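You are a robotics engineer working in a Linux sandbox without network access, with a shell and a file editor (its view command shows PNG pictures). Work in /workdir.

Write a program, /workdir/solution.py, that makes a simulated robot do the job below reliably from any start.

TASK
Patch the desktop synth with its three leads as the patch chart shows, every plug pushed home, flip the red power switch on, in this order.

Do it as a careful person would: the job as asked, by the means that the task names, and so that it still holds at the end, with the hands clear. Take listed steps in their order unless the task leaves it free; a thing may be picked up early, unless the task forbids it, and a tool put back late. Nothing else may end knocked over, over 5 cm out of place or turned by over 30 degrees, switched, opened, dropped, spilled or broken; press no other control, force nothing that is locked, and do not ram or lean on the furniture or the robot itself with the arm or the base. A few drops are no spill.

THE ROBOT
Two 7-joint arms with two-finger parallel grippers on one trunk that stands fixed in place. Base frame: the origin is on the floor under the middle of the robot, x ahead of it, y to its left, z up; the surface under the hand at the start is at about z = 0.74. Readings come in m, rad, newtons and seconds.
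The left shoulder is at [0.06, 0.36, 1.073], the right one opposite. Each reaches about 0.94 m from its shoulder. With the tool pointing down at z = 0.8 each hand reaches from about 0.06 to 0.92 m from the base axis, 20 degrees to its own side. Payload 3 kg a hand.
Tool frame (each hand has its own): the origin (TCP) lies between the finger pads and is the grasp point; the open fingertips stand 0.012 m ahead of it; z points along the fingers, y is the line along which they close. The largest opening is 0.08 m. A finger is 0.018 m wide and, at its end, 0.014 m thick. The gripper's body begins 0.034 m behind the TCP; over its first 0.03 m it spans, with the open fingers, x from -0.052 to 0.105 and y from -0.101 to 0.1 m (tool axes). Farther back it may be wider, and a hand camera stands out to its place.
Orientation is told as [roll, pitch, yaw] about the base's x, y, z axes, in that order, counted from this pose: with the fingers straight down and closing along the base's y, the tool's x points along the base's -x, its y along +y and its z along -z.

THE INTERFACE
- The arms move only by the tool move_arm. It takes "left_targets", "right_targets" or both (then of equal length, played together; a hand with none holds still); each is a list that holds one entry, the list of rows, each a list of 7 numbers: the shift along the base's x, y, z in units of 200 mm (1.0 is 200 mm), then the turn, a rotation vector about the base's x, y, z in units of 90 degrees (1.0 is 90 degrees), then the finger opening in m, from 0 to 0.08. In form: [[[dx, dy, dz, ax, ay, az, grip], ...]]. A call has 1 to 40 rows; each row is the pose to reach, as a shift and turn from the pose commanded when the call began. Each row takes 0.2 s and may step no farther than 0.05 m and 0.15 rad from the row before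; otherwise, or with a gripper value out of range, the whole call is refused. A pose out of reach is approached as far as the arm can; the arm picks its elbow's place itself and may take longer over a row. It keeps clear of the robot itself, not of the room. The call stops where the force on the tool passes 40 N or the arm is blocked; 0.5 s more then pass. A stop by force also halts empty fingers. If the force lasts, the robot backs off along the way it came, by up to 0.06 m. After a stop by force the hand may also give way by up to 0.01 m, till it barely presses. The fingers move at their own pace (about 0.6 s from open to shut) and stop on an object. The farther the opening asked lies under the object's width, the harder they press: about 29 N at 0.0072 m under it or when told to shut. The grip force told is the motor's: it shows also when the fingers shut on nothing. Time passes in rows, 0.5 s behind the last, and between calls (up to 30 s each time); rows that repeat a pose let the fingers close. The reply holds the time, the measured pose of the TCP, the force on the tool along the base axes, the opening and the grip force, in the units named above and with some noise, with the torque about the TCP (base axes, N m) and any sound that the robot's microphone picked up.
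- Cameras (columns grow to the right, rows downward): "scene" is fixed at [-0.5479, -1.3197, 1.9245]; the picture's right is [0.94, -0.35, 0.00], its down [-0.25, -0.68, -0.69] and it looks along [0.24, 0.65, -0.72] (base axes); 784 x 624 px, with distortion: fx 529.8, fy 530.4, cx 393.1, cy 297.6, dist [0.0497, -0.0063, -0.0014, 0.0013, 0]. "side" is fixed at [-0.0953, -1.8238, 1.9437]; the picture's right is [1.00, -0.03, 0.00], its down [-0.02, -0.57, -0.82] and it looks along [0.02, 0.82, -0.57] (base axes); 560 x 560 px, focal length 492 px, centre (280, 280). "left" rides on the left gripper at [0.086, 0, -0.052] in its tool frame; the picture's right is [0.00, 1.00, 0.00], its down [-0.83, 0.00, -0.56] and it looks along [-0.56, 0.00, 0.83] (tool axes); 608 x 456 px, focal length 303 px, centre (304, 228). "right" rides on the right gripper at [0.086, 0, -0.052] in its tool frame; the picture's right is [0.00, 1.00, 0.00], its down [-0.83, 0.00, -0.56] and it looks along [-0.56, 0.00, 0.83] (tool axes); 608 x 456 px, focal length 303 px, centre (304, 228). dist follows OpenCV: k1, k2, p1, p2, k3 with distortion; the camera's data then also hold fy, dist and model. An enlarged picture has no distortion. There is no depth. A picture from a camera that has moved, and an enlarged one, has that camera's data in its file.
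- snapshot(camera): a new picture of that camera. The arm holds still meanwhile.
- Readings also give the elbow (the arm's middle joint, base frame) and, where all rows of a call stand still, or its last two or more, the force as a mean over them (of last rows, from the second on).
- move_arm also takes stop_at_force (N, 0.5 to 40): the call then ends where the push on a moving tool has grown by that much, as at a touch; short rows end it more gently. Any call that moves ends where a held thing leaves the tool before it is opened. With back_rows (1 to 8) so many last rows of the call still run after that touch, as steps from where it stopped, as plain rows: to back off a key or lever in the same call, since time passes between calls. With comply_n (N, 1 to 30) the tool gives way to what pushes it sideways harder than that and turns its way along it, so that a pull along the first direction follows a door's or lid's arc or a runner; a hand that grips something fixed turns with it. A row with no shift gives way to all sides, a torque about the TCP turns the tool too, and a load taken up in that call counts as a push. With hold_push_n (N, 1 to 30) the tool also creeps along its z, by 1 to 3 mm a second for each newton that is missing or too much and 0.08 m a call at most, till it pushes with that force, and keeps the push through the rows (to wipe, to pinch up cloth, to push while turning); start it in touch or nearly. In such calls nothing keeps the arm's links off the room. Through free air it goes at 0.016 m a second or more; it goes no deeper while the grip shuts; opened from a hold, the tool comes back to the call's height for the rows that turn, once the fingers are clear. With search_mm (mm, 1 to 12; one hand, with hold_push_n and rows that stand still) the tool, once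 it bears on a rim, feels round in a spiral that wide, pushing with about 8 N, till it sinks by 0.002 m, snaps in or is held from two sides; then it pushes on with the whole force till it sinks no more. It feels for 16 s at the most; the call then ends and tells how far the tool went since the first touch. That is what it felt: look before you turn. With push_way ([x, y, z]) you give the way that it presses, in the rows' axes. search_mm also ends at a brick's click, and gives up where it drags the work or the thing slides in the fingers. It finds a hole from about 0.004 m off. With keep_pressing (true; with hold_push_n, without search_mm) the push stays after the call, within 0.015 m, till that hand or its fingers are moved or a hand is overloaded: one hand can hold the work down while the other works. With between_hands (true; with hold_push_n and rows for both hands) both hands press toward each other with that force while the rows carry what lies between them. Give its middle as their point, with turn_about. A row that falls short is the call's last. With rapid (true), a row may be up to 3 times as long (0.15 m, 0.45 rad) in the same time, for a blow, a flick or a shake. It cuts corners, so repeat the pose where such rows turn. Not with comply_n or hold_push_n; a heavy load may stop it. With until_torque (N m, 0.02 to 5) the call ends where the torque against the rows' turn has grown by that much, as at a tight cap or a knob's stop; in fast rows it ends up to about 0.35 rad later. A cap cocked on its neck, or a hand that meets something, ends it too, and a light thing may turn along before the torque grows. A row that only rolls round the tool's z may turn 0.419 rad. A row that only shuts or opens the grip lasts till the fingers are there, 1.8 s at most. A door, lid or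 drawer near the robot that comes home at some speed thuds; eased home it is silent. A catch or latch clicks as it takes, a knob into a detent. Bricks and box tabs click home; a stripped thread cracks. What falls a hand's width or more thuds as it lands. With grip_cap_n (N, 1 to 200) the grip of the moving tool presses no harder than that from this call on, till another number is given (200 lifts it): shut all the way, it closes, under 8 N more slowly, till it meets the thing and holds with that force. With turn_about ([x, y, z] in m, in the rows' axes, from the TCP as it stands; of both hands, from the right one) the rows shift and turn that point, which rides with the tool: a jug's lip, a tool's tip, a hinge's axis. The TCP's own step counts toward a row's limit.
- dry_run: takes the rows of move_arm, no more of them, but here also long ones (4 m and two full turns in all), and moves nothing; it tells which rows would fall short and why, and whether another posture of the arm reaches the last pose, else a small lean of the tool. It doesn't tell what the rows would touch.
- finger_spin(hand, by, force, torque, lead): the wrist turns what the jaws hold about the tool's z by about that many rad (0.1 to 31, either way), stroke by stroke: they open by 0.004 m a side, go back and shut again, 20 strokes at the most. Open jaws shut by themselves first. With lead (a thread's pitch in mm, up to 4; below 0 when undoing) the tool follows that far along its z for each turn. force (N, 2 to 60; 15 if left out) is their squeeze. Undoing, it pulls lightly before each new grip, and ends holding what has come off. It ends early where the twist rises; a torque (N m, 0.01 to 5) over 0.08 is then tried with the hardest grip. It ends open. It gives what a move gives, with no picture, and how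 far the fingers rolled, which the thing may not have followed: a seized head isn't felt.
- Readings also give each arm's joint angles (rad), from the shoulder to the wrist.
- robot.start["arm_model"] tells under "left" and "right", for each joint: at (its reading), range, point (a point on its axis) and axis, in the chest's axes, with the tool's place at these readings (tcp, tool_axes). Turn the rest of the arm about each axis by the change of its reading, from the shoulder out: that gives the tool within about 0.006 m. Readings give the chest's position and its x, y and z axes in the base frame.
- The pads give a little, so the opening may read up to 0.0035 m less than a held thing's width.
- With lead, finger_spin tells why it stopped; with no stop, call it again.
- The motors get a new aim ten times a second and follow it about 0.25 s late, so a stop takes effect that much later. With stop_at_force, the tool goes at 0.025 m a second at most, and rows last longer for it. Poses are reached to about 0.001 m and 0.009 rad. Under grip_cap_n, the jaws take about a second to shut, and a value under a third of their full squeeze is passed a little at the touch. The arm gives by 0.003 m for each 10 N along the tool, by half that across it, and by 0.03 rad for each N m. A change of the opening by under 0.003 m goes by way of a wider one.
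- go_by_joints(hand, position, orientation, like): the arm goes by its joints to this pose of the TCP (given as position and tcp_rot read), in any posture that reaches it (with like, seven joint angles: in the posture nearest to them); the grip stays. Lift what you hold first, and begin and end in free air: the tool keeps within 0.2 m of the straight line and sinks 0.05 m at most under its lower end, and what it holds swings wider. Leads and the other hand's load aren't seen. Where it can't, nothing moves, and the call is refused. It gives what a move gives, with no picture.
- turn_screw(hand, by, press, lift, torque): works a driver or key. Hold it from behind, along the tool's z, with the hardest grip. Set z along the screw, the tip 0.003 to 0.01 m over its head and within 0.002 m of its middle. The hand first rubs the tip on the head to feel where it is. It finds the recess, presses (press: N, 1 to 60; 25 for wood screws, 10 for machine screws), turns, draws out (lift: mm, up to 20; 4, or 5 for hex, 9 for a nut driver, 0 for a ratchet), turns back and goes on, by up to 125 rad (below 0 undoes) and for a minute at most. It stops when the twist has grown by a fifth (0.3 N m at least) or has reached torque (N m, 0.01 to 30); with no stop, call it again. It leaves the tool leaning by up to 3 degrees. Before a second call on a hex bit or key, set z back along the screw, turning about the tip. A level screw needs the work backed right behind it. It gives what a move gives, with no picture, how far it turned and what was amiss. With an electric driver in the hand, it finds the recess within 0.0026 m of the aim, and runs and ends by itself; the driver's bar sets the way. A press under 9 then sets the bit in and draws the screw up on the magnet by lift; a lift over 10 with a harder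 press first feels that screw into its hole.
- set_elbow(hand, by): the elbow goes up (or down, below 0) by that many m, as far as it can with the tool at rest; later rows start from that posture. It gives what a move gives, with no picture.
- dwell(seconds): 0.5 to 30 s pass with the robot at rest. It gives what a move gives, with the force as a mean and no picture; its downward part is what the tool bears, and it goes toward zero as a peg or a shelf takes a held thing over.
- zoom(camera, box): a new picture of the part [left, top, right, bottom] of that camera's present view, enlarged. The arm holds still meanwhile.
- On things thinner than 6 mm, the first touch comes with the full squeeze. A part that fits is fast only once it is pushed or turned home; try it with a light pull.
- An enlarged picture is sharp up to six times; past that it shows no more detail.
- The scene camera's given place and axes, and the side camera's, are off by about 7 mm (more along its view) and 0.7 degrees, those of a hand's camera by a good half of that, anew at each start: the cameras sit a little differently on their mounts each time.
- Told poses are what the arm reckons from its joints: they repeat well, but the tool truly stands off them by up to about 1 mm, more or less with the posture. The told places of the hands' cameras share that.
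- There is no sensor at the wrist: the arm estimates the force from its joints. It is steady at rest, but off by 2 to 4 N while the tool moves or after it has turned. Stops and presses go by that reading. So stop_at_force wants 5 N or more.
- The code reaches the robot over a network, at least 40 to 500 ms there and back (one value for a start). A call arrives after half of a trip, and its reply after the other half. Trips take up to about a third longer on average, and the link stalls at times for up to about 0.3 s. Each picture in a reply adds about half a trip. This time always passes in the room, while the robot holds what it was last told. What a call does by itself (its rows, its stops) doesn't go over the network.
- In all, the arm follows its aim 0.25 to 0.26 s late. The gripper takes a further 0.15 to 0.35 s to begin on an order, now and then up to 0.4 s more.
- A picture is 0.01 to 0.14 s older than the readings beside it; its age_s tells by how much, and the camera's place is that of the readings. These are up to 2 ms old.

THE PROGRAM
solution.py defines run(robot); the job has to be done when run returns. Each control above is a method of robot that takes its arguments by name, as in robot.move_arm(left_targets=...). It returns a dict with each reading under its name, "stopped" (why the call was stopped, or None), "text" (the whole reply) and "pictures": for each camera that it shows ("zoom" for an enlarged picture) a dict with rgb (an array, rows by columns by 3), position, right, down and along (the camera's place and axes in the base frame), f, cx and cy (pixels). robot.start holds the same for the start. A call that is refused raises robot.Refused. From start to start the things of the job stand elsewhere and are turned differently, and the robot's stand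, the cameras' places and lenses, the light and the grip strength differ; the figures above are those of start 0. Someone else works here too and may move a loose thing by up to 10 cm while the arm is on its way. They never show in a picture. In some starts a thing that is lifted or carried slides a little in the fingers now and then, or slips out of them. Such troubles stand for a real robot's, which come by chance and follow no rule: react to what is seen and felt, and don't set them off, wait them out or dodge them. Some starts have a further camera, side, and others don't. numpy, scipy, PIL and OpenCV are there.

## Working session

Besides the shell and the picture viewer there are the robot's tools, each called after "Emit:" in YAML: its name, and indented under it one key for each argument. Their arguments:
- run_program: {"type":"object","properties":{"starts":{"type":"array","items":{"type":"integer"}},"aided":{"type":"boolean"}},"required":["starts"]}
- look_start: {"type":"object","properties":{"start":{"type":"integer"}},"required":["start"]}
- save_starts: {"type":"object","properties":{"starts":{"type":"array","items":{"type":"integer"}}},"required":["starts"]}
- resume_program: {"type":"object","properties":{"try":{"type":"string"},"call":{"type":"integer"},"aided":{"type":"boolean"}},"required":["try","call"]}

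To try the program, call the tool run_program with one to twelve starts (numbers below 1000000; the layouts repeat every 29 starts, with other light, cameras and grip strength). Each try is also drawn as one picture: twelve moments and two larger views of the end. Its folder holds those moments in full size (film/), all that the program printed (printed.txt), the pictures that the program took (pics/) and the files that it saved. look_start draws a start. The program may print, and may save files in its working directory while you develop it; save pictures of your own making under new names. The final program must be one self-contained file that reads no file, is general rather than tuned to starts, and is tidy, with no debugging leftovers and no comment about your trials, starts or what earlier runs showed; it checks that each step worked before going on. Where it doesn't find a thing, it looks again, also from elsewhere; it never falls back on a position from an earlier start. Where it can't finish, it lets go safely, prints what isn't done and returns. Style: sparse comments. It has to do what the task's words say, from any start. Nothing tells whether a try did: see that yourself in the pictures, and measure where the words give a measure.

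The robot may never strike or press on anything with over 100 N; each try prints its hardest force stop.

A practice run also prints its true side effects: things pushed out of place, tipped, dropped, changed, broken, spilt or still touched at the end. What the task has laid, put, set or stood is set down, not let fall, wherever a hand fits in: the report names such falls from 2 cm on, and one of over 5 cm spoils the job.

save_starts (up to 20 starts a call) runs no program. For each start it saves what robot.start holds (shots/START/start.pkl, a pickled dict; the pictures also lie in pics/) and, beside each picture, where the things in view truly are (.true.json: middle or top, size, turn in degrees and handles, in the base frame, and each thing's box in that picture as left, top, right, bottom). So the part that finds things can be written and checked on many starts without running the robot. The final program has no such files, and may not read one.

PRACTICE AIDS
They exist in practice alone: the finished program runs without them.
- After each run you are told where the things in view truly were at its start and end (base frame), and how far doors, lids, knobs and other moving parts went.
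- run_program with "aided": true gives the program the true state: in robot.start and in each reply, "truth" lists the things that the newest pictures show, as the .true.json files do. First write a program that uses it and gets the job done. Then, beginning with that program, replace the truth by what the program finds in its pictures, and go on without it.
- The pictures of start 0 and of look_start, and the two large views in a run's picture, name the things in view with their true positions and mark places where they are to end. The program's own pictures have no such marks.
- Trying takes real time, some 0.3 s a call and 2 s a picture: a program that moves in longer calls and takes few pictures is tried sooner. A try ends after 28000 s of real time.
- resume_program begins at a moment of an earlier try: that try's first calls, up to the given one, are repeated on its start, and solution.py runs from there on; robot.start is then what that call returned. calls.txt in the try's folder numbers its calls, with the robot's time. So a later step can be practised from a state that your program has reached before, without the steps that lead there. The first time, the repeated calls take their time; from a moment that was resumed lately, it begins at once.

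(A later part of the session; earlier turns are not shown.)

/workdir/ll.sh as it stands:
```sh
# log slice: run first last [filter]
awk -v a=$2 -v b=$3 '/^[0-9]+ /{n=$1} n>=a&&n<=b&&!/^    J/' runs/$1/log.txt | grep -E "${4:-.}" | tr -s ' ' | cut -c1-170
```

```bash
cd /workdir && sed -n 290,580p dev/act.py
```

```text
        if jack not in self.plugged:
            return False
        return self.gaps[jack] < 0.0025 if jack in self.snapped else self.gaps[jack] < 0.001 and self.pushes[jack] > 2

    # Picking up

    def patch(self, jack, colour):
        for moves in range(6):
            self.survey()
            stray = self.stray_lead(colour) if moves + self.viewpoint < 2 else None
            if stray:
                self.fetch(stray, stray.plugs, jack)
                continue
            lead = self.inspect(colour)
            if not lead.plugs and self.viewpoint == 0:
                raise Setback(f"no {colour} plug is in sight")
            self.pinches[colour] = self.pinch(lead) or self.pinches.get(colour)
            if self.pinches[colour]:
                self.free(lead, self.pinches[colour])
                del self.pinches[colour]
                continue
            plugs = self.wanted_plugs(lead, jack) if max(moves - 1, self.viewpoint) < 2 else lead.plugs
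            grasp = self.best_grasp(self.plug_grasps(plugs, jack), lead)
            if grasp is None or (grasp.risk > 0.9 and moves == 0 and self.viewpoint % 3 < 2):
                self.fetch(lead, plugs, jack)
                continue
            self.bring(grasp, jack, lead)
            self.insert(grasp, jack, colour)
            return
        raise Setback(f"the {colour} plug can't be got at")

    def stray_lead(self, colour):
        """Another lead whose free end would be trapped once this one's loop is closed."""
        for jack, other in reversed(self.plugged.items()):
            if self.anchor(colour) and other != colour and list(self.plugged.values()).count(other) == 1:
                lead = self.inspect(other)
                ends = [end for plug in lead.plugs for end in (plug.centre, plug.tip)]
                if any((self.synth.to_local(end) - JACKS[jack])[1] * self.roomy_side(jack) < 0 for end in ends):
                    return lead
        return None

    def pinch(self, lead):
        """The place where the synth stands on a loose lead, which then shows in two pieces; else None."""
        grid = bench_grid(0.002, 0.002)
        away = off_synth(self.synth, grid)
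        cable = (lead.view.sample(lead.view.mask(lead.colour), grid) > 0.3) & (away > -0.004)
        for plug in lead.plugs:
            cable[self.relief.cells(plug.at(np.arange(0, -0.034, -0.001)))] = True
        _, labels, stats, _ = cv2.connectedComponentsWithStats(cv2.dilate(cable.astype(np.uint8), disc(1)))
        touching = cable & (away < 0.005) & (stats[labels, cv2.CC_STAT_AREA] > 60)
        if self.anchor(lead.colour) or len(np.unique(labels[touching])) < 2:
            return None
        return Rod(grid[touching].mean(0), -self.synth.R[:, 0])

    def free(self, lead, pinch):
        """Pull a lead out from under the synth while the other hand rocks the synth back onto its rear feet."""
        arms = self.arms
        hand = "left" if self.synth.to_local(pinch.centre)[1] > 0 else "right"
        helper, side = OTHER[hand], -SIDE[hand]
        grasp = self.best_grasp([g for g in self.any_grasps(self.handles(lead), [pinch]) if g.hand == hand], lead)
        if grasp is None:
            raise Setback(f"the {lead.colour} lead is stuck under the synth")
        x, y, _ = self.synth.to_local(grasp.pose.p)
        start = grasp.pose.shifted(0.006 * UP)
        goal = start.shifted(pinch.axis * min(x + 0.07 + 1.3 * np.linalg.norm(start.p - pinch.centre), start.p[0] - 0.39))
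        self.pick(grasp, lead, [goal])
        for across in np.linspace(np.clip(y + 0.17 * side, -0.08, 0.08), 0.14 * side, 8):
            press = self.facing([0.1, across, SYNTH_HEIGHT + 0.022], -0.7 * side, 0.3)
            if reaches(helper, press):
                break
        arms.move(helper, within_reach(helper, self.above(press)), grip=0.0)
        arms.ease(helper, press)
        arms.move(helper, press.shifted(-0.014 * UP), **CREEP)
        level = arms.pose(helper).shifted(-0.005 * UP)
        arms.move(helper, level, level.shifted(-0.011 * pinch.axis), step=0.002, stop_at_force=28, settle=1)
        arms.ease(hand, start, goal)
        arms.move(helper, level, step=0.002)
        arms.move(helper, level.shifted(0.05 * UP), step=0.01)
        self.put_down(arms.aim[hand].shifted(-0.006 * UP))

    def roomy_side(self, jack):
        """The side of a jack where a lead's free end is least in the way."""
        offsets = [JACKS[other][1] - JACKS[jack][1] for other, _ in self.patches() if other in OUTPUTS and other != jack]
        return -np.sign(min(offsets, key=abs))

    def wanted_plugs(self, lead, jack):
        return [plug for plug in lead.plugs if lead.side_of(plug) == self.roomy_side(jack)] or lead.plugs

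    def holders(self, jack):
        return [hand for hand in SIDE if reaches(hand, self.facing(JACKS[jack] + [-0.015, 0, 0], lean=0.45))]

    def plug_grasps(self, plugs, jack, skews=(0, 10, -10, 20, -20, 30, -30), slacks=(0.015, 0.007)):
        leans = [LEAN] if jack in OUTPUTS else [LEAN, np.radians(18)]
        for hand, plug, skew, lean, slack in itertools.product(self.holders(jack), plugs, skews, leans, slacks):
            grasp = Grasp(hand, plug, np.radians(skew), lean, slack)
            grasp.cost += LEAN - lean
            yield grasp

    def handles(self, lead):
        """The parts that a lead can be dragged by; of a seated lead, only its free end."""
        if not self.anchor(lead.colour):
            return lead.plugs + lead.cable
        if not lead.plugs:
            root = self.synth.to_base(JACKS[self.anchor(lead.colour)])
            return [rod for rod in lead.cable if rod.rise > 0.025 and abs((rod.centre - root) @ self.synth.R[:, 1]) > 0.07]
        return lead.plugs + [rod for rod in lead.cable for plug in lead.plugs
                             if np.linalg.norm(rod.centre - plug.at(-0.055)) < 0.02]

    @staticmethod
    def any_grasps(rods, plugs):
        for rod in rods:
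            remoteness = min((np.linalg.norm(rod.centre - plug.centre) for plug in plugs), default=0)
            holds = [(skew, False) for skew in (0, 25, -25, 50, -50)]
            if isinstance(rod, Plug):
                holds = [(skew, False) for skew in (0, 15, -15, 30, -30)] + [(0, True)]
            for hand, (skew, by_pin), flip, lean in itertools.product(SIDE, holds, (0, 180), (0.1, LEAN)):
                grasp = Grasp(hand, rod, np.radians(skew + flip), lean, 0.011 if by_pin else 0.015, by_pin)
                grasp.cost += 5 * remoteness + 0.5 * lean + 0.3 * (not grasp.is_plug)
                yield grasp

    def best_grasp(self, grasps, lead):
        best, best_cost, reliefs = None, np.inf, {}
        for grasp in sorted(grasps, key=lambda grasp: grasp.cost):
            if grasp.cost > best_cost:
                break
            if not reaches(grasp.hand, grasp.pose):
                continue
            others = tuple(plug for plug in lead.plugs if plug is not grasp.rod)
            if others not in reliefs:
                reliefs[others] = self.relief.with_plugs(others)
            solid, cables = reliefs[others].clearance(grasp.pose, grasp.opening)
            repeats = sum(hand == grasp.hand and np.dot(gap(pose, grasp.pose), [1, 0.1]) < 0.015 for hand, pose in self.misses)
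            hemmed_in = grasp.along < 0 and lead.parting(grasp.rod)[1]
            grasp.risk = 50 * max(0, -cables) + 4 * lead.underfoot(grasp) + lead.is_shared(grasp) + repeats + hemmed_in
            grasp.cost += grasp.risk
            if solid > -0.001 and grasp.cost < best_cost and self.has_room(grasp):
                best, best_cost = grasp, grasp.cost
        return best

    def has_room(self, grasp):
        """Whether the wrist stays clear of things, and a plug too as the jaws turn it square."""
        reach = BARREL + PIN - grasp.along
        squared = grasp.pose.p + reach * np.sign(np.cos(grasp.skew)) * direction(yaw_of(grasp.pose))
        if grasp.is_plug and abs(np.sin(grasp.skew)) > 0.1 and self.relief.height(squared) > 0:
            return False
        return self.relief.headroom(self.arms.housing(grasp.hand, grasp.pose)) > 0

    def straddle(self, grasp, lead, then):
        """Set the open fingers down on either side of a plug or cable."""
        arms, hand = self.arms, grasp.hand
        self.misses.append((hand, grasp.pose))
        hover, near = eased(hand, self.above(grasp.pose, 0.19)), grasp.pose.shifted(UP * 0.075)
        self.fly(hand, hover, grasp.opening, [near, grasp.pose, *then])
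        self.lower(hand, near, settle=2)
        pose = self.aim_again(grasp, lead, arms.look_closely(hand, grasp.rod.centre, 0.09))
        if arms.move(hand, pose.shifted(UP * 0.04), pose.shifted(UP * 0.016), **GENTLY):
            arms.move(hand, pose, **CREEP)
        if arms.pose(hand).p[2] > pose.p[2] + 0.005:
            self.let_go(hand)
            raise Setback("the hand met something")

    def pick(self, grasp, lead, then):
        arms, hand = self.arms, grasp.hand
        self.straddle(grasp, lead, then)
        for force in (5, 200):
            arms.set_grip(hand, 0.0, grip_cap_n=force)
        if grasp.is_plug and arms.width(hand) > grasp.thickness + 0.0005:
            arms.set_grip(hand, arms.width(hand) + 0.006)
            arms.set_grip(hand, 0.0)
        self.held = grasp, lead.colour
        self.check_hold()

    def aim_again(self, grasp, lead, view):
        """The grasp's pose corrected by a last look from close by."""
        rod = grasp.rod
        found = (find_plugs if grasp.is_plug else find_cable)(view, lead.colour)
        found = [new for new in found if np.linalg.norm(new.centre - rod.centre) < 0.018 and abs(new.axis @ rod.axis) > 0.8]
        if rod.rise or not found:
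            if not rod.rise and view.sample(view.mask(lead.colour), rod.at(np.linspace(-0.012, 0.012, 9))).mean() > 0.4:
                return grasp.pose
            shift = shift_into_sight(lead.view, view, lead.colour, rod, grasp.thickness)
            if shift is None or not self.anchor(lead.colour):
                raise Setback(f"the {lead.colour} lead has moved")
            return grasp.pose_at(grasp.pose.p + shift, yaw_of(grasp.pose), rod.rise + shift[2])
        new = min(found, key=lambda new: np.linalg.norm(new.centre - rod.centre))
        if not grasp.is_plug:
            across = np.cross(UP, new.axis)
            return grasp.pose.shifted(across * ((new.centre - rod.centre) @ across))
        # The two lines of sight meet above the bench if the plug lies on a cable.
        far, near = lead.view.sight(rod.centre), view.sight(new.centre)
        rise = np.clip((new.centre - rod.centre) @ (far - near) / ((far - near) @ (far - near) + 0.05), 0, 0.02)
        spot = new.centre + near * rise + grasp.along * rod.axis
        return grasp.pose_at(spot, yaw_of(grasp.pose), rise)

    def check_hold(self):
        grasp, colour = self.held
        if self.arms.width(grasp.hand) < grasp.thickness - 0.004:
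            self.let_go(grasp.hand)
            raise Setback(f"the {colour} lead isn't in the fingers")

    def check_haul(self, arrived):
        self.check_hold()
        if not arrived:
            raise Setback("the lead is caught")

    def let_go(self, hand):
        """Open and rise a little; the fingers then part wide, as a springy cable can wedge between them."""
        self.held = None
        self.arms.set_grip(hand, max(0.028, self.arms.grip[hand]))
        self.arms.move(hand, self.arms.aim[hand].shifted(UP * 0.014), step=0.005)
        self.arms.set_grip(hand, max(0.04, self.arms.grip[hand]))
        self.withdraw(hand)

    def withdraw(self, hand):
        """Lift the empty hand; a cable that is hooked over a finger is slackened and shaken off."""
        arms, low = self.arms, self.arms.aim[hand]
        slack = self.synth.R[:, 0] * np.clip(-0.1 - self.synth.to_local(low.p)[0], 0, 0.06)
        for aside in (0.025, -0.025, 0.05, -0.05):
            if arms.ease(hand, eased(hand, self.above(arms.aim[hand]))) or not arms.snagged:
                return
            loose = self.above(low, 0.05).shifted(slack)
            arms.ease(hand, loose, loose.shifted(aside * low.R[:, 1]))
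        raise Tangle(f"a cable is hooked on the {hand} hand")

    def fetch(self, lead, plugs, jack):
        """Drag a lead to where one of these plugs can be taken properly."""
        options = []
        for focus in [[plug] for plug in lead.plugs] or [[]]:
            grasp = self.best_grasp(self.any_grasps(self.handles(lead), focus), lead)
            if grasp:
                found = plugs and not self.anchor(lead.colour) and self.open_place(grasp, lead, plugs, jack)
                cost, goal = found or (1, self.resting_place(grasp, lead.colour, grasp.pose))
                options.append((cost + 0.1 * grasp.cost, grasp, goal))
        if not options:
            self.comb(lead)
            return
        _, grasp, goal = min(options, key=lambda option: option[0])
        self.pick(grasp, lead, self.way_to(goal, grasp.pose) + [goal])
        self.put_down(goal)

    def comb(self, lead):
        """Draw a seated lead out from the panel, letting its cable slide between the fingers."""
        rods = [rod for rod in lead.cable if self.synth.to_local(rod.centre)[0] < -0.06]
        grasp = self.best_grasp(self.any_grasps(rods, []), lead)
        if grasp is None:
            raise Setback(f"the {lead.colour} lead can't be got at")
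        root = self.synth.to_base(JACKS.get(self.anchor(lead.colour), UP) * [0, 1, 0])
        outward = unit(np.mean([rod.centre for rod in lead.plugs or rods], axis=0) - 0.25 * self.synth.R[:, 0] - root)
        goal = grasp.pose_at(root + 0.27 * outward, yaw_of(grasp.pose)).shifted(0.0015 * UP)
        self.straddle(grasp, lead, [goal])
        self.arms.set_grip(grasp.hand, CABLE + 0.003)
        self.arms.move(grasp.hand, self.arms.aim[grasp.hand].shifted(0.0015 * UP), goal, step=0.004, stop_at_force=8)
        self.let_go(grasp.hand)

    def open_place(self, grasp, lead, plugs, jack):
        """The nearest pose of this grasp that leaves the lead with room around it, after its cost; or None."""
        relief, crowd = self.relief.widened(0.025), self.crowd(lead.colour)
        nearest, pivot = lead.plug_of(grasp.rod), grasp.pose.p
        plug = nearest if nearest in plugs else plugs[0]
        points = np.array([rod.centre for rod in lead.plugs + lead.cable] + [plug.tip]) - pivot
        lag = 0.4 * np.linalg.norm(plug.centre - grasp.rod.centre)
        shifts = np.array([[x, y, 0] for x in np.arange(-0.4, 0.2, 0.02) for y in np.arange(-0.5, 0.5, 0.02)])
        apart, close = lead.parting(nearest)
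        if close:
            shifts = shifts[shifts @ apart > 0.035 + 0.7 * np.linalg.norm(nearest.centre - grasp.rod.centre)]
        options = []
        for angle in np.radians([0, 20, -20, 40, -40] if grasp.is_plug else [0]):
            moved = pivot + shifts[:, None] + points @ turn(UP * angle).T
            free = ((relief.height(moved) == 0).all(1) & (moved[..., 0].min(1) > 0.33) & (pivot[0] + shifts[:, 0] > 0.4 + lag)
                    & (self.synth.to_local(moved)[..., 0].max(1) < -0.02) & (np.linalg.norm(shifts, axis=1) > 0.03))
            crossing = np.clip((0.05 * turn(UP * angle) @ nearest.axis - shifts) @ apart + 0.02, 0, 0.06)
            crowding = sum(share * crowd[relief.cells(moved - (1 - share) * shifts[:, None])].mean(1) for share in (1, 0.7, 0.4))
            costs = np.linalg.norm(shifts, axis=1) + 0.06 * abs(angle) + 2 * crossing + 0.6 * crowding
            options += [(cost, angle, shift) for cost, shift in zip(costs[free], shifts[free])]
        for cost, angle, shift in sorted(options, key=lambda option: option[0]):
            goal = grasp.pose_at(pivot + shift + lag * unit(shift), yaw_of(grasp.pose) + angle)
            moved = Plug(pivot + shift + turn(UP * angle) @ (plug.centre - pivot), turn(UP * angle) @ plug.axis)
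            if plug is not nearest:
                # The far plug follows a sideways pull only by half.
                moved = Plug(plug.centre + shift - apart * np.clip(shift @ apart / 2, 0, 0.08), plug.axis)
            if self.is_free(self.relief, grasp.hand, goal) and any(
                    self.is_free(relief, later.hand, later.pose) and 0.53 < stretch(later.hand, later.pose) < 0.96
                    and twist(later.hand, later.pose) < 0.85 for later in self.plug_grasps([moved], jack, [0], [0.015])):
                return cost, goal
        return None

    @staticmethod
    def is_free(relief, hand, pose):
        return reaches(hand, pose) and min(relief.clearance(pose, 0.025)) > -0.001

    def crowd(self, colour):
```

```bash
cd /workdir && cat dev/room.py; sed -n 1,70p dev/see.py; ls runs/027_start20 | head -30; ls runs/027_start20/pics | head -40; cat sh.py ed.py
```

```text
def box_surface(*ranges):
    axes = [np.linspace(low, high, int(np.ceil(abs(high - low) / 0.007)) + 1) for low, high in ranges]
    points = np.array(list(itertools.product(*axes)))
    return points[((points == points.min(0)) | (points == points.max(0))).any(1)]


# The gripper in its tool frame: palm, body, connector, camera, its bracket and the wrist; then one finger.
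GRIPPER = np.concatenate([box_surface(*box) for box in (
    ((-0.021, 0.021), (-0.103, 0.103), (-0.06, -0.036)), ((-0.03, 0.03), (-0.1, 0.1), (-0.115, -0.06)),
    ((-0.052, -0.028), (-0.017, 0.017), (-0.084, -0.047)), ((0.072, 0.108), (-0.02, 0.02), (-0.083, -0.049)),
    ((0.03, 0.072), (-0.008, 0.008), (-0.083, -0.06)), ((-0.045, 0.045), (-0.045, 0.045), (-0.16, -0.115)))])
FINGER = np.concatenate([box_surface((-0.009, 0.009), (0, 0.014), (-0.008, 0.012)),
                         box_surface((-0.0105, 0.0105), (0, 0.02), (-0.02, -0.008)),
                         box_surface((-0.0105, 0.0105), (0, 0.027), (-0.036, -0.02))])


def bare_bench(view):
    """The pixels that show wood or a lead."""
    shades = np.log(cv2.GaussianBlur(view.rgb, (0, 0), 1.2) + 4)
    tint = -np.diff(shades, axis=2)
    wood = np.median(tint[:len(tint) // 3].reshape(-1, 2), axis=0)
    bare = ((np.abs(tint - wood) < [0.13, 0.24]).all(2) & (tint.sum(2) > wood.sum() - 0.18)
            & (shades[..., 0] > np.median(shades[..., 0]) - 1.3))
    return np.max([bare] + [view.mask(colour) for colour in COLOURS], axis=0).astype(np.float32)


def off_synth(synth, points):
    x, y, _ = np.moveaxis(synth.to_local(points), -1, 0)
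    return np.maximum(np.abs(x - SYNTH_DEPTH / 2) - SYNTH_DEPTH / 2, np.abs(y) - SYNTH_HALF_WIDTH)


class Relief:
    """How high things stand on the bench, with a margin; whatever isn't recognised counts as tall."""

    CELL, TALL, TRAY = 0.002, 0.17, 0.032

    def __init__(self, views, synth, taken):
        grid = bench_grid(self.CELL, 0)
        x, y, _ = np.moveaxis(synth.to_local(grid), 2, 0)
        away = off_synth(synth, grid)
        bare = np.max([view.sample(bare_bench(view), grid) for view in views], axis=0) > 0.5
        red = np.max([view.sample(view.mask("red"), grid) for view in views], axis=0) > 0.5
        tray = cv2.morphologyEx((red & ~bare).astype(np.uint8), cv2.MORPH_OPEN, disc(2))
        tray = cv2.morphologyEx(tray, cv2.MORPH_CLOSE, disc(12))
        other = ~bare & (tray == 0) & (away > 0) & (grid[..., 0] > 0.45)
        other = cv2.morphologyEx(other.astype(np.uint8), cv2.MORPH_OPEN, disc(7))
        self.heights = np.maximum(self.TRAY * cv2.dilate(tray, disc(3)), self.TALL * cv2.dilate(other, disc(8)))
        self.add(away < 0.007, SYNTH_HEIGHT + np.where(x > 0.02, 0.028, 0.006))
        self.open = (self.heights < self.TALL) & (away > -0.002) & (grid[..., 0] < 1)
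        self.cables = np.zeros_like(self.heights)
        for jack in taken:
            _, across, height = JACKS[jack]
            behind = -x - BARREL - BOOT
            self.add((np.abs(y - across) < 0.009) & (x < 0) & (behind < 0.002), height + 0.009)
            stub = (np.abs(y - across) < 0.005) & (behind > 0)
            self.cables[stub] = height - 0.6 * behind[stub]

    def add(self, cells, height):
        self.heights = np.maximum(self.heights, cells * height)

    def cells(self, points):
        index = np.rint((np.asarray(points) - BENCH_CORNER)[..., :2] / self.CELL).astype(int)
        return tuple(np.moveaxis(np.clip(index, 0, np.array(self.heights.shape) - 1), -1, 0))

    def height(self, points):
        return self.heights[self.cells(points)]

    def is_open(self, points):
        """Whether a lead could lie there."""
        return self.open[self.cells(points)]

    def with_plugs(self, plugs):
        relief = copy.copy(self)
        for rear, front, radius in ((-0.014, 0.014, 3), (-0.03, 0.044, 2)):
            marks = np.zeros(self.heights.shape, np.uint8)
            for plug in plugs:
                marks[self.cells(plug.at(np.arange(rear, front, 0.001)))] = 1
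            relief.add(cv2.dilate(marks, disc(radius)), 0.01)
        return relief

    def widened(self, by):
        relief = copy.copy(self)
        relief.heights = cv2.dilate(self.heights, disc(round(by / self.CELL)))
        return relief

    def clearance(self, pose, opening):
        """How far the gripper stays above solid things, and above the cables that leave the seated plugs."""
        finger = FINGER + [0, opening / 2, 0]
        points = pose.to_base(np.concatenate([GRIPPER, finger, finger * [1, -1, 1]]))
        cells, rise = self.cells(points), points[:, 2] - BENCH
        return (rise - self.heights[cells]).min(), (rise - self.cables[cells]).min()

    def headroom(self, housing):
        """How far the wrist's housing stays above solid things."""
        rim = np.array([0.048 * direction(angle) for angle in np.arange(0, 2 * np.pi, 0.5)])
        points = housing[:, None] + rim - 0.05 * UP
        return (points[..., 2] - BENCH - self.height(points)).min()
"""Patch the desktop synth as its chart shows, then switch it on."""
import copy
import itertools

import cv2
import numpy as np
from scipy.optimize import least_squares
from scipy.spatial.transform import Rotation

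UP = np.array([0.0, 0.0, 1.0])
HEADINGS = Rotation.from_rotvec(np.radians(np.arange(0, 180, 6))[:, None] * UP).as_matrix()
BENCH = 0.74
BENCH_CORNER = np.array([0.2, -0.7, BENCH])
SIDE = {"left": 1, "right": -1}
COLOURS = ("yellow", "green", "purple")

# Synth frame: origin on the bench under the middle of the jack panel, x into the panel, y left.
INPUTS = {"OSC PITCH": 0.125, "LFO RATE": 0.065, "AMP IN": 0.005, "FILTER IN": -0.058, "FILTER CUTOFF": -0.093}
OUTPUTS = {"OSC OUT": 0.095, "LFO OUT": 0.035, "AMP OUT": -0.025, "FILTER OUT": -0.124}
JACKS = {**{name: np.array([0, y, 0.074]) for name, y in INPUTS.items()},
         **{name: np.array([0, y, 0.034]) for name, y in OUTPUTS.items()}}
SYNTH_DEPTH, SYNTH_HALF_WIDTH, SYNTH_HEIGHT = 0.12, 0.152, 0.112
SWITCH, LAMP = np.array([0.040, -0.108, 0.118]), np.array([0.0855, -0.108, 0.114])

PIN, BARREL, BOOT = 0.030, 0.034, 0.012
BARREL_RADIUS, PIN_RADIUS, CABLE = 0.0065, 0.0032, 0.0045


def unit(v):
    return v / np.linalg.norm(v)


def turn(vector):
    return Rotation.from_rotvec(vector).as_matrix()


def heading(v):
    return np.arctan2(v[1], v[0])


def direction(yaw, pitch=0.0):
    return np.array([np.cos(yaw) * np.cos(pitch), np.sin(yaw) * np.cos(pitch), np.sin(pitch)])


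def disc(radius):
    return cv2.getStructuringElement(cv2.MORPH_ELLIPSE, (2 * radius + 1,) * 2)


def plane_grid(origin, across, down, columns, rows):
    return origin + columns[None, :, None] * across + rows[:, None, None] * down


class Pose:
    def __init__(self, position, axes):
        self.p = np.array(position, float)
        self.R = np.array(axes, float)

    def to_base(self, points):
        return self.p + np.asarray(points) @ self.R.T

    def to_local(self, points):
        return (np.asarray(points) - self.p) @ self.R

    def shifted(self, by):
        return Pose(self.p + by, self.R)

    def nudged(self, change):
        """Shifted and turned (a rotation vector) in its own axes."""
        return Pose(self.to_base(change[:3]), self.R @ turn(change[3:]))

calls.txt
film
film.png
log.txt
p002.pkl
p003.pkl
p005.pkl
p007.pkl
p009.pkl
p012.pkl
p014.pkl
p016.pkl
p019.pkl
p022.pkl
p023.pkl
p024.pkl
p027.pkl
p036.pkl
p055.pkl
p056.pkl
p057.pkl
p060.pkl
p069.pkl
p088.pkl
p089.pkl
p090.pkl
p093.pkl
p102.pkl
p121.pkl
p122.pkl
000_left.json
000_left.png
000_right.json
000_right.png
000_scene.json
000_scene.png
000_side.json
000_side.png
002_left.json
002_left.png
003_right.json
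003_right.png
006_left.json
006_left.png
008_left.json
008_left.png
011_left.json
011_left.png
015_left.json
015_left.png
018_right.json
018_right.png
020_right.json
020_right.png
024_right.json
024_right.png
028_left.json
028_left.png
029_right.json
029_right.png
030_zoom.json
030_zoom.png
035_zoom.json
035_zoom.png
047_left.json
047_left.png
072_left.json
072_left.png
073_right.json
073_right.png
import pickle,sys,cv2,numpy as np
# usage: sh.py out cols scale files...
out,cols,sc=sys.argv[1],int(sys.argv[2]),float(sys.argv[3])
import os
if os.path.exists("v/"+out+".png"): os.remove("v/"+out+".png")
ims=[]
for f in sys.argv[4:]:
    im=pickle.load(open(f,'rb'))['pic']['rgb'][:,:,::-1] if f.endswith('pkl') else cv2.imread(f)
    if im.shape[:2]==(456,608): im=im[::-1,::-1]
    im=cv2.resize(im,(int(608*sc),int(456*sc)),interpolation=cv2.INTER_AREA if sc<1 else cv2.INTER_CUBIC)
    cv2.putText(im,f.split('/')[-1][:-4],(3,14),0,0.5,(0,255,255),1)
    ims.append(im)
while len(ims)%cols: ims.append(ims[0]*0)
cv2.imwrite('v/'+out+'.png',np.vstack([np.hstack(ims[i:i+cols]) for i in range(0,len(ims),cols)]))
def edit(path, *pairs):
    s=open(path).read()
    for a,b in zip(pairs[::2],pairs[1::2]):
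        assert s.count(a)==1,(s.count(a),a)
        s=s.replace(a,b)
    open(path,'w').write(s)
def redo(path, name, text):
    """replace a def (by name) with new text"""
    import re
    s=open(path).read()
    m=re.search(r'^( *)def '+name+r'\(.*?(?=^\n*(?:\1(?:def |@|# )|def |class |[A-Z#])|\Z)',s,re.S|re.M) 
    ind=m.group(1); L=s[m.start():].split('\n'); n=1
    while n<len(L) and (not L[n].strip() or L[n].startswith(ind+' ')): n+=1
    while not L[n-1].strip(): n-=1
    s=s[:m.start()]+text.strip('\n')+'\n'+'\n'.join(L[n:])
    open(path,'w').write(s)
```

```bash
cd /workdir && python sh.py a 3 1 runs/027_start20/p0{22,23,24,27,36,57}.pkl; sh ll.sh 027_start20 22 58
```

```text
22 snapshot left survey<patch
23 snapshot right survey<patch
24 zoom right inspect<patch
# 24 t38 inspect green -> green ['P[-110, -10, 7]128/-0', 'P[-77, 16, 7]128/-0'] cable15
# 24 t38 pinch -> R[-2, -90, 3]180/0
# 24 t38 best_grasp -> G(right P[-110, -10, 7]128/-0 skew0 lean6 op17 c1.0)
25 t44 fly<straddle l [ 419.5 551. 1100.1] [0. 0.2 0.1] F [1.0, 0.5, 1.6] w80.1
25 t44 fly<straddle r [562.7 -53. 929.3] [ 0. -10. 125.4] F [-0.2, 1.3, 4.4] w17.4
26 t49 straddle<pick r [562.5 -53.4 827.9] [ -0.1 -5.4 125.2] F [0.0, -0.1, -1.1] w17.4
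27 zoom right straddle<pick
28 t53 straddle<pick r [563.6 -55.5 769.6] [ 0.2 -5.8 125.1] F [0.5, -0.7, 1.4] w17.4
29 t56 straddle<pick r [563.7 -55.4 753.9] [ 0.2 -5.8 125.1] F [-1.2, 0.9, -1.3] w17.4
30 t59 pick<free r [563.6 -55.5 753.8] [ 0.2 -5.8 125.1] F [-1.5, 1.0, -0.9] w5.9
 T green s [([0.576, -0.073, 0.747], 125.0, 0), ([0.611, -0.05, 0.747], 125.0, 0)]
31 t61 pick<free r [563.6 -55.5 753.8] [ 0.2 -5.8 125.1] F [-1.5, 0.9, -1.0] w5.1
32 t65 free<patch l [794. 0.7 959.6] [ -0.2 -17. -42.4] F [-0.2, 0.8, -1.7] w0.0
33 t69 _ease<free l [794.7 1.6 873.7] [ -0.2 -17.2 -42.3] F [-0.2, 0.6, 0.2] w0.0
34 t72 free<patch l [795.1 1.9 866.1] [ -0.2 -17.2 -42.3] F [0.6, -0.3, 1.3] w0.0
# 34 free<patch !! ["stopped in row 10 (left hand): the force on the tool changed by as much as was asked; the commanded pose now lies on the row's line, as far along as 
35 t74 free<patch l [805.2 0.7 865.9] [ -0.2 -17.2 -42.4] F [-4.0, -0.4, 10.8] w0.0
 T desktop [([0.752, -0.079, 0.797], -3.0, -90)]
36 snapshot left _ease<free
37 t76 _ease<free r [562.5 -53.1 760.1] [ 0.2 -5.7 125.1] F [0.5, 1.1, -0.6] w5.1
 T green s [([0.576, -0.071, 0.753], 125.0, 0), ([0.611, -0.05, 0.747], 125.0, 0)]
38 t78 _ease<free r [539.3 -53.8 759.7] [ 0.2 -5.7 125.2] F [0.8, -1.9, 0.0] w5.1
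# 38 _ease<free !! ["stopped in row 7 (right hand): the force on the tool changed by as much as was asked; the commanded pose now lies on the row's line, as far along as 
 T green s [([0.552, -0.072, 0.753], 126.0, 0), ([0.611, -0.05, 0.747], 125.0, 0)]
 T desktop [([0.75, -0.078, 0.797], -3.0, -90)]
 T red pow [([0.725, -0.185, 0.857], 0, 0)]
39 t79 _ease<free r [553.4 -51.6 759.5] [ 0.3 -5.8 125.1] F [-2.4, -0.4, -1.5] w5.1
 T green s [([0.567, -0.069, 0.752], 125.0, 0), ([0.611, -0.05, 0.747], 125.0, 0)]
 T red pow [([0.725, -0.184, 0.857], 0, 0)]
40 t80 _ease<free r [538.4 -52. 759.5] [ 0.2 -5.7 125.2] F [2.1, 0.9, 1.0] w5.1
# 40 _ease<free !! ["stopped in row 5 (right hand): the force on the tool changed by as much as was asked; the commanded pose now lies on the row's line, as far along as 
 T green s [([0.552, -0.07, 0.752], 125.0, 0), ([0.611, -0.05, 0.747], 125.0, 0)]
 T desktop [([0.749, -0.077, 0.797], -4.0, -90)]
 T red pow [([0.723, -0.184, 0.857], 0, 0)]
41 t82 _ease<free r [553. -51.6 759.5] [ 0.2 -5.8 125.1] F [-0.9, 1.3, 1.5] w5.1
 T green s [([0.566, -0.07, 0.752], 125.0, 0), ([0.611, -0.05, 0.747], 125.0, 0)]
42 t83 free<patch l [794.6 1.5 865.9] [ -0.2 -17.2 -42.3] F [-1.4, -0.7, 3.3] w0.0
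 T green s [([0.566, -0.069, 0.753], 125.0, 0), ([0.611, -0.05, 0.747], 125.0, 0)]
43 t85 free<patch l [794.4 1.1 916.7] [ -0.2 -17.2 -42.3] F [1.0, -0.6, -1.2] w0.0
 T green s [([0.566, -0.07, 0.753], 125.0, 0), ([0.611, -0.05, 0.747], 125.0, 0)]
44 t87 _ease<put_down r [553.1 -51.9 794.9] [ 0.2 -5.8 125.2] F [2.1, -0.5, -1.8] w5.1
 T green s [([0.566, -0.07, 0.788], 125.0, 0), ([0.611, -0.05, 0.747], 125.0, 0)]
45 t88 _ease<put_down r [553. -51.8 794.9] [ 0.2 -5.8 125.2] F [0.8, -1.1, -0.6] w5.1
46 t89 _ease<put_down r [553.1 -51.8 794.9] [ 0.2 -5.8 125.2] F [1.4, -1.2, -0.8] w5.1
47 t91 put_down<free r [553.1 -50.8 771.9] [ 0.2 -5.8 125.1] F [-1.1, -0.3, -0.3] w5.1
 T green s [([0.566, -0.069, 0.765], 125.0, 0), ([0.611, -0.05, 0.747], 125.0, 0)]
48 t93 put_down<free r [552.7 -51.4 755.9] [ 0.3 -5.8 125.1] F [0.0, 1.6, -1.2] w5.1
 T green s [([0.566, -0.069, 0.749], 125.0, 0), ([0.611, -0.05, 0.747], 125.0, 0)]
49 t94 let_go<put_down r [552.8 -51.5 755.9] [ -0.2 -6.1 125.2] F [0.0, 1.3, -0.9] w28.2
 T green s [([0.563, -0.067, 0.747], 129.0, 0), ([0.611, -0.05, 0.747], 125.0, 0)]
50 t96 let_go<put_down r [552.8 -51.5 769.4] [ -0.2 -6.1 125.2] F [-0.1, 1.4, -0.4] w28.2
51 t97 let_go<put_down r [552.8 -51.4 769.3] [ -0.2 -6.1 125.2] F [0.3, 1.2, -0.2] w40.0
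52 t100 _ease<withdraw r [552.7 -51.5 838.9] [ -0.2 -7.2 125.2] F [1.3, -0.7, -0.4] w40.0
# 52 _ease<withdraw !! ['right hand out of reach, approached as far as the arm can: row 15 (row 15: the arm would meet the other arm; short by 0.004 m and 0.0 rad)']
53 t102 clear_hands<survey l [794. 1. 964.6] [ -0.2 -17.1 -42.3] F [-0.1, -1.2, 0.1] w0.0
53 t102 clear_hands<survey r [552.6 -51.4 960.2] [ -0.2 -7.2 125.1] F [0.6, -1.5, -1.6] w40.0
54 t107 clear_hands<survey l [ 559.5 219.6 1124.8] [-0.1 9.9 0. ] F [1.5, 0.8, -0.8] w79.6
54 t107 clear_hands<survey r [ 560.2 -219.5 1120.2] [ 0.2 9.7 -0.3] F [1.4, -1.4, -2.1] w80.1
55 snapshot left survey<patch
56 snapshot right survey<patch
57 zoom right inspect<patch
# 57 t107 inspect green -> green ['P[-120, -8, 7]133/-0', 'P[-75, 12, 7]129/-0'] cable15
# 57 t107 pinch -> R[-2, -91, 3]180/-0
# 57 t107 best_grasp -> G(right P[-120, -8, 7]133/-0 skew0 lean6 op28 c0.9)
58 t112 fly<straddle l [ 419.3 549.6 1100.1] [ 0.1 0.2 -0.2] F [0.0, -0.2, -0.8] w79.6
58 t112 fly<straddle r [575.1 -81.6 929.3] [ -0.1 -10. 129.6] F [0.9, -1.6, -0.5] w27.9
```

View /workdir/v/a.png

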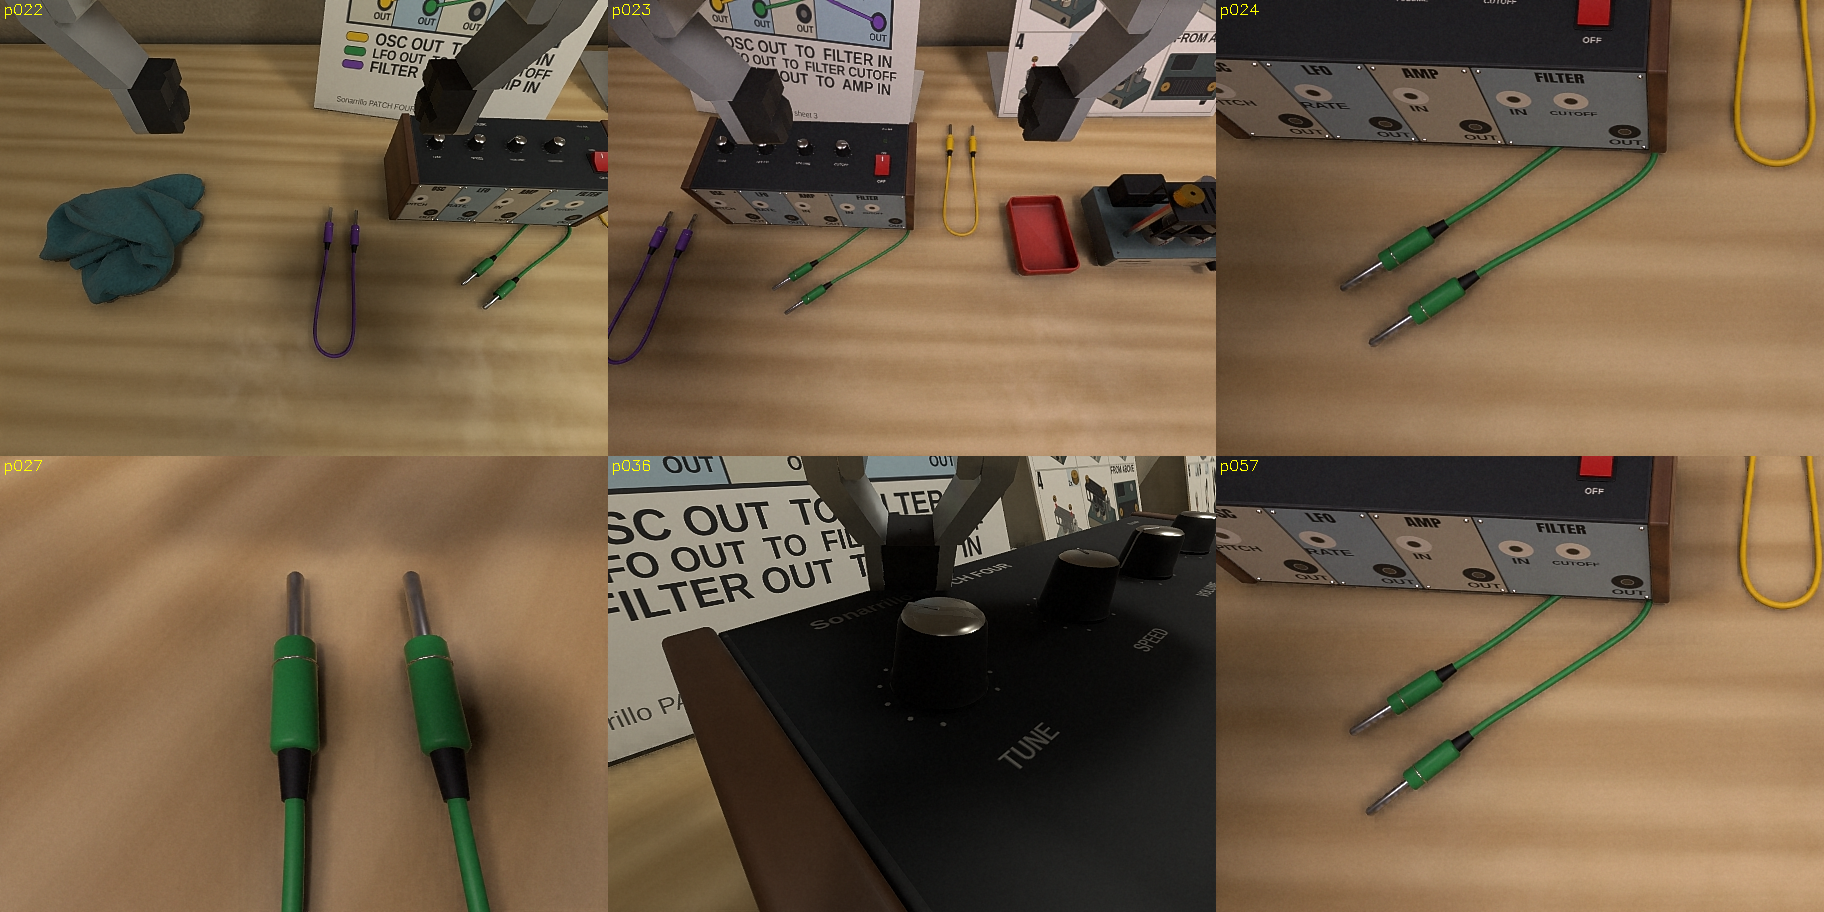

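```bash
cd /workdir && python - <<'E'
import json,glob,numpy as np,pickle
for s in range(15):
    t=json.load(open(glob.glob(f'shots/{s}/pics/*scene.true.json')[0])) if glob.glob(f'shots/{s}/pics/*scene.true.json') else None
    if t is None: print(s,glob.glob(f'shots/{s}/*')); break
    t=t if isinstance(t,list) else t.get('things',t)
    sy=[x for x in t if x['name']=='desktop synth'][0]
    ch=[x for x in t if 'chart' in x['name']]
    if s==0: print(sy,ch)
    print(s,[np.round(np.subtract(c['centre'],sy['centre']),3) for c in ch], sy['centre'])
d=pickle.load(open('runs/027_start20/p023.pkl','rb'))
for x in d['reply']['truth']: print(x)
E
```

```text
Traceback (most recent call last):
  File "<stdin>", line 6, in <module>
IndexError: list index out of range
```

```bash
cd /workdir && python - <<'E'
import json,glob,numpy as np,pickle
for s in range(15):
    t=[]
    for f in glob.glob(f'shots/{s}/pics/*.true.json'):
        x=json.load(open(f)); t+= x if isinstance(x,list) else x.get('things',x)
    sy=[x for x in t if x['name']=='desktop synth'][0]
    ch=[x for x in t if 'chart' in x['name']][:1]
    print(s,[np.round(np.subtract(c['centre'],sy['centre']),3) for c in ch], sy['centre'])
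d=pickle.load(open('runs/027_start20/p023.pkl','rb'))
for x in d['reply']['truth']: print(str(x)[:200])
E
```

```text
Traceback (most recent call last):
  File "<stdin>", line 6, in <module>
IndexError: list index out of range
```

```bash
cd /workdir && ls shots/0 shots/0/pics; head -c 1500 shots/0/pics/*scene.true.json; python - <<'E'
import pickle
d=pickle.load(open('runs/027_start20/p023.pkl','rb'))
for x in d['reply']['truth']: print(str(x)[:200])
E
```

```text
shots/0:
pics
start.pkl

shots/0/pics:
000_left.json
000_left.png
000_left.true.json
000_right.json
000_right.png
000_right.true.json
000_scene.json
000_scene.png
000_scene.true.json
000_side.json
000_side.png
000_side.true.json
{"time_s": 0.0, "things": [{"name": "yellow synth lead", "centre": [0.572, -0.215, 0.743], "corners": [[0.506, -0.202, 0.742], [0.508, -0.235, 0.742], [0.654, -0.231, 0.747], [0.652, -0.189, 0.747]], "top_z": 0.747, "box": [563, 217, 606, 238]}, {"name": "yellow synth plug", "centre": [0.688, -0.187, 0.747], "size": [0.014, 0.013, 0.076], "yaw": -87.0, "tilt": 90, "foot_top_z": [0.74, 0.753], "box": [598, 212, 616, 219]}, {"name": "yellow synth plug", "centre": [0.69, -0.229, 0.747], "size": [0.014, 0.013, 0.076], "yaw": -87.0, "tilt": 90, "foot_top_z": [0.74, 0.753], "box": [605, 218, 623, 226]}, {"name": "green synth lead", "centre": [0.546, -0.068, 0.743], "corners": [[0.512, -0.126, 0.742], [0.544, -0.135, 0.742], [0.588, 0.004, 0.747], [0.548, 0.016, 0.747]], "top_z": 0.747, "box": [540, 191, 565, 219]}, {"name": "green synth plug", "centre": [0.557, 0.05, 0.747], "size": [0.014, 0.013, 0.076], "yaw": -16.0, "tilt": 90, "foot_top_z": [0.74, 0.753], "box": [534, 180, 542, 192]}, {"name": "green synth plug", "centre": [0.598, 0.039, 0.747], "size": [0.014, 0.013, 0.076], "yaw": -16.0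, "tilt": 90, "foot_top_z": [0.74, 0.753], "box": [545, 179, 553, 192]}, {"name": "purple synth lead", "centre": [0.606, 0.281, 0.743], "corners": [[0.54, 0.291, 0.742], [0.543, 0.258, 0.742], [0.689, 0.267, 0.747], [0.685, 0.309, 0.747]], "top_z": 0.747, "box": [506, 145, 538, 160]}, {"name": "purple synth plug", "centre": [0.721, 0.312, 0.747], "size": [0.014, 0.013, 0.076], "yaw": -85.0, "ti{'name': 'yellow synth lead', 'centre': [0.747, -0.309, 0.743], 'corners': [[0.68, -0.32, 0.742], [0.826, -0.336, 0.747], [0.829, -0.294, 0.747], [0.683, -0.287, 0.742]], 'top_z': 0.747}
{'name': 'yellow synth plug', 'centre': [0.865, -0.297, 0.747], 'size': [0.014, 0.013, 0.076], 'yaw': -95.0, 'tilt': 90, 'foot_top_z': [0.74, 0.753]}
{'name': 'yellow synth plug', 'centre': [0.862, -0.339, 0.747], 'size': [0.014, 0.013, 0.076], 'yaw': -95.0, 'tilt': 90, 'foot_top_z': [0.74, 0.753]}
{'name': 'green synth lead', 'centre': [0.661, -0.157, 0.743], 'corners': [[0.597, -0.103, 0.747], [0.686, -0.22, 0.742], [0.713, -0.201, 0.742], [0.631, -0.079, 0.747]], 'top_z': 0.747}
{'name': 'green synth plug', 'centre': [0.576, -0.074, 0.747], 'size': [0.014, 0.013, 0.076], 'yaw': 35.0, 'tilt': 90, 'foot_top_z': [0.74, 0.753]}
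{'name': 'green synth plug', 'centre': [0.611, -0.05, 0.747], 'size': [0.014, 0.013, 0.076], 'yaw': 35.0, 'tilt': 90, 'foot_top_z': [0.74, 0.753]}
{'name': 'purple synth lead', 'centre': [0.564, 0.169, 0.743], 'corners': [[0.497, 0.161, 0.742], [0.641, 0.138, 0.747], [0.647, 0.179, 0.747], [0.501, 0.194, 0.742]], 'top_z': 0.747}
{'name': 'purple synth plug', 'centre': [0.683, 0.175, 0.747], 'size': [0.014, 0.013, 0.076], 'yaw': -97.0, 'tilt': 90, 'foot_top_z': [0.74, 0.753]}
{'name': 'purple synth plug', 'centre': [0.677, 0.133, 0.747], 'size': [0.014, 0.013, 0.076], 'yaw': -97.0, 'tilt': 90, 'foot_top_z': [0.74, 0.753]}
{'name': 'red power switch', 'centre': [0.728, -0.186, 0.857], 'handles': [[0.737, -0.186, 0.862]], 'moves': 'turns', 'axis': [0.05, 1.0, 0.0], 'pivot': [0.729, -0.186, 0.855], 'now': -14.0, 'shut_ope
{'name': 'desktop synth cutoff knob', 'centre': [0.755, -0.131, 0.861], 'handles': [[0.755, -0.131, 0.862]], 'moves': 'turns', 'axis': [0.0, 0.0, -1.0], 'pivot': [0.755, -0.131, 0.852], 'now': 75.0, '
{'name': 'desktop synth volume knob', 'centre': [0.758, -0.079, 0.86], 'handles': [[0.758, -0.079, 0.862]], 'moves': 'turns', 'axis': [0.0, 0.0, -1.0], 'pivot': [0.758, -0.079, 0.852], 'now': -60.0, '
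{'name': 'desktop synth tune knob', 'centre': [0.763, 0.031, 0.86], 'handles': [[0.763, 0.031, 0.862]], 'moves': 'turns', 'axis': [0.0, 0.0, -1.0], 'pivot': [0.763, 0.031, 0.852], 'now': -20.0, 'shut_
{'name': 'desktop synth speed knob', 'centre': [0.76, -0.024, 0.86], 'handles': [[0.76, -0.024, 0.862]], 'moves': 'turns', 'axis': [0.0, 0.0, -1.0], 'pivot': [0.76, -0.024, 0.852], 'now': 40.0, 'shut_
{'name': 'desktop synth', 'centre': [0.751, -0.079, 0.797], 'size': [0.304, 0.124, 0.114], 'yaw': -93.0, 'tilt': 0, 'foot_top_z': [0.74, 0.855]}
{'name': 'thumb nut', 'centre': [0.656, -0.537, 0.892], 'size': [0.025, 0.024, 0.016], 'yaw': -90.0, 'tilt': 0, 'foot_top_z': [0.884, 0.9]}
```

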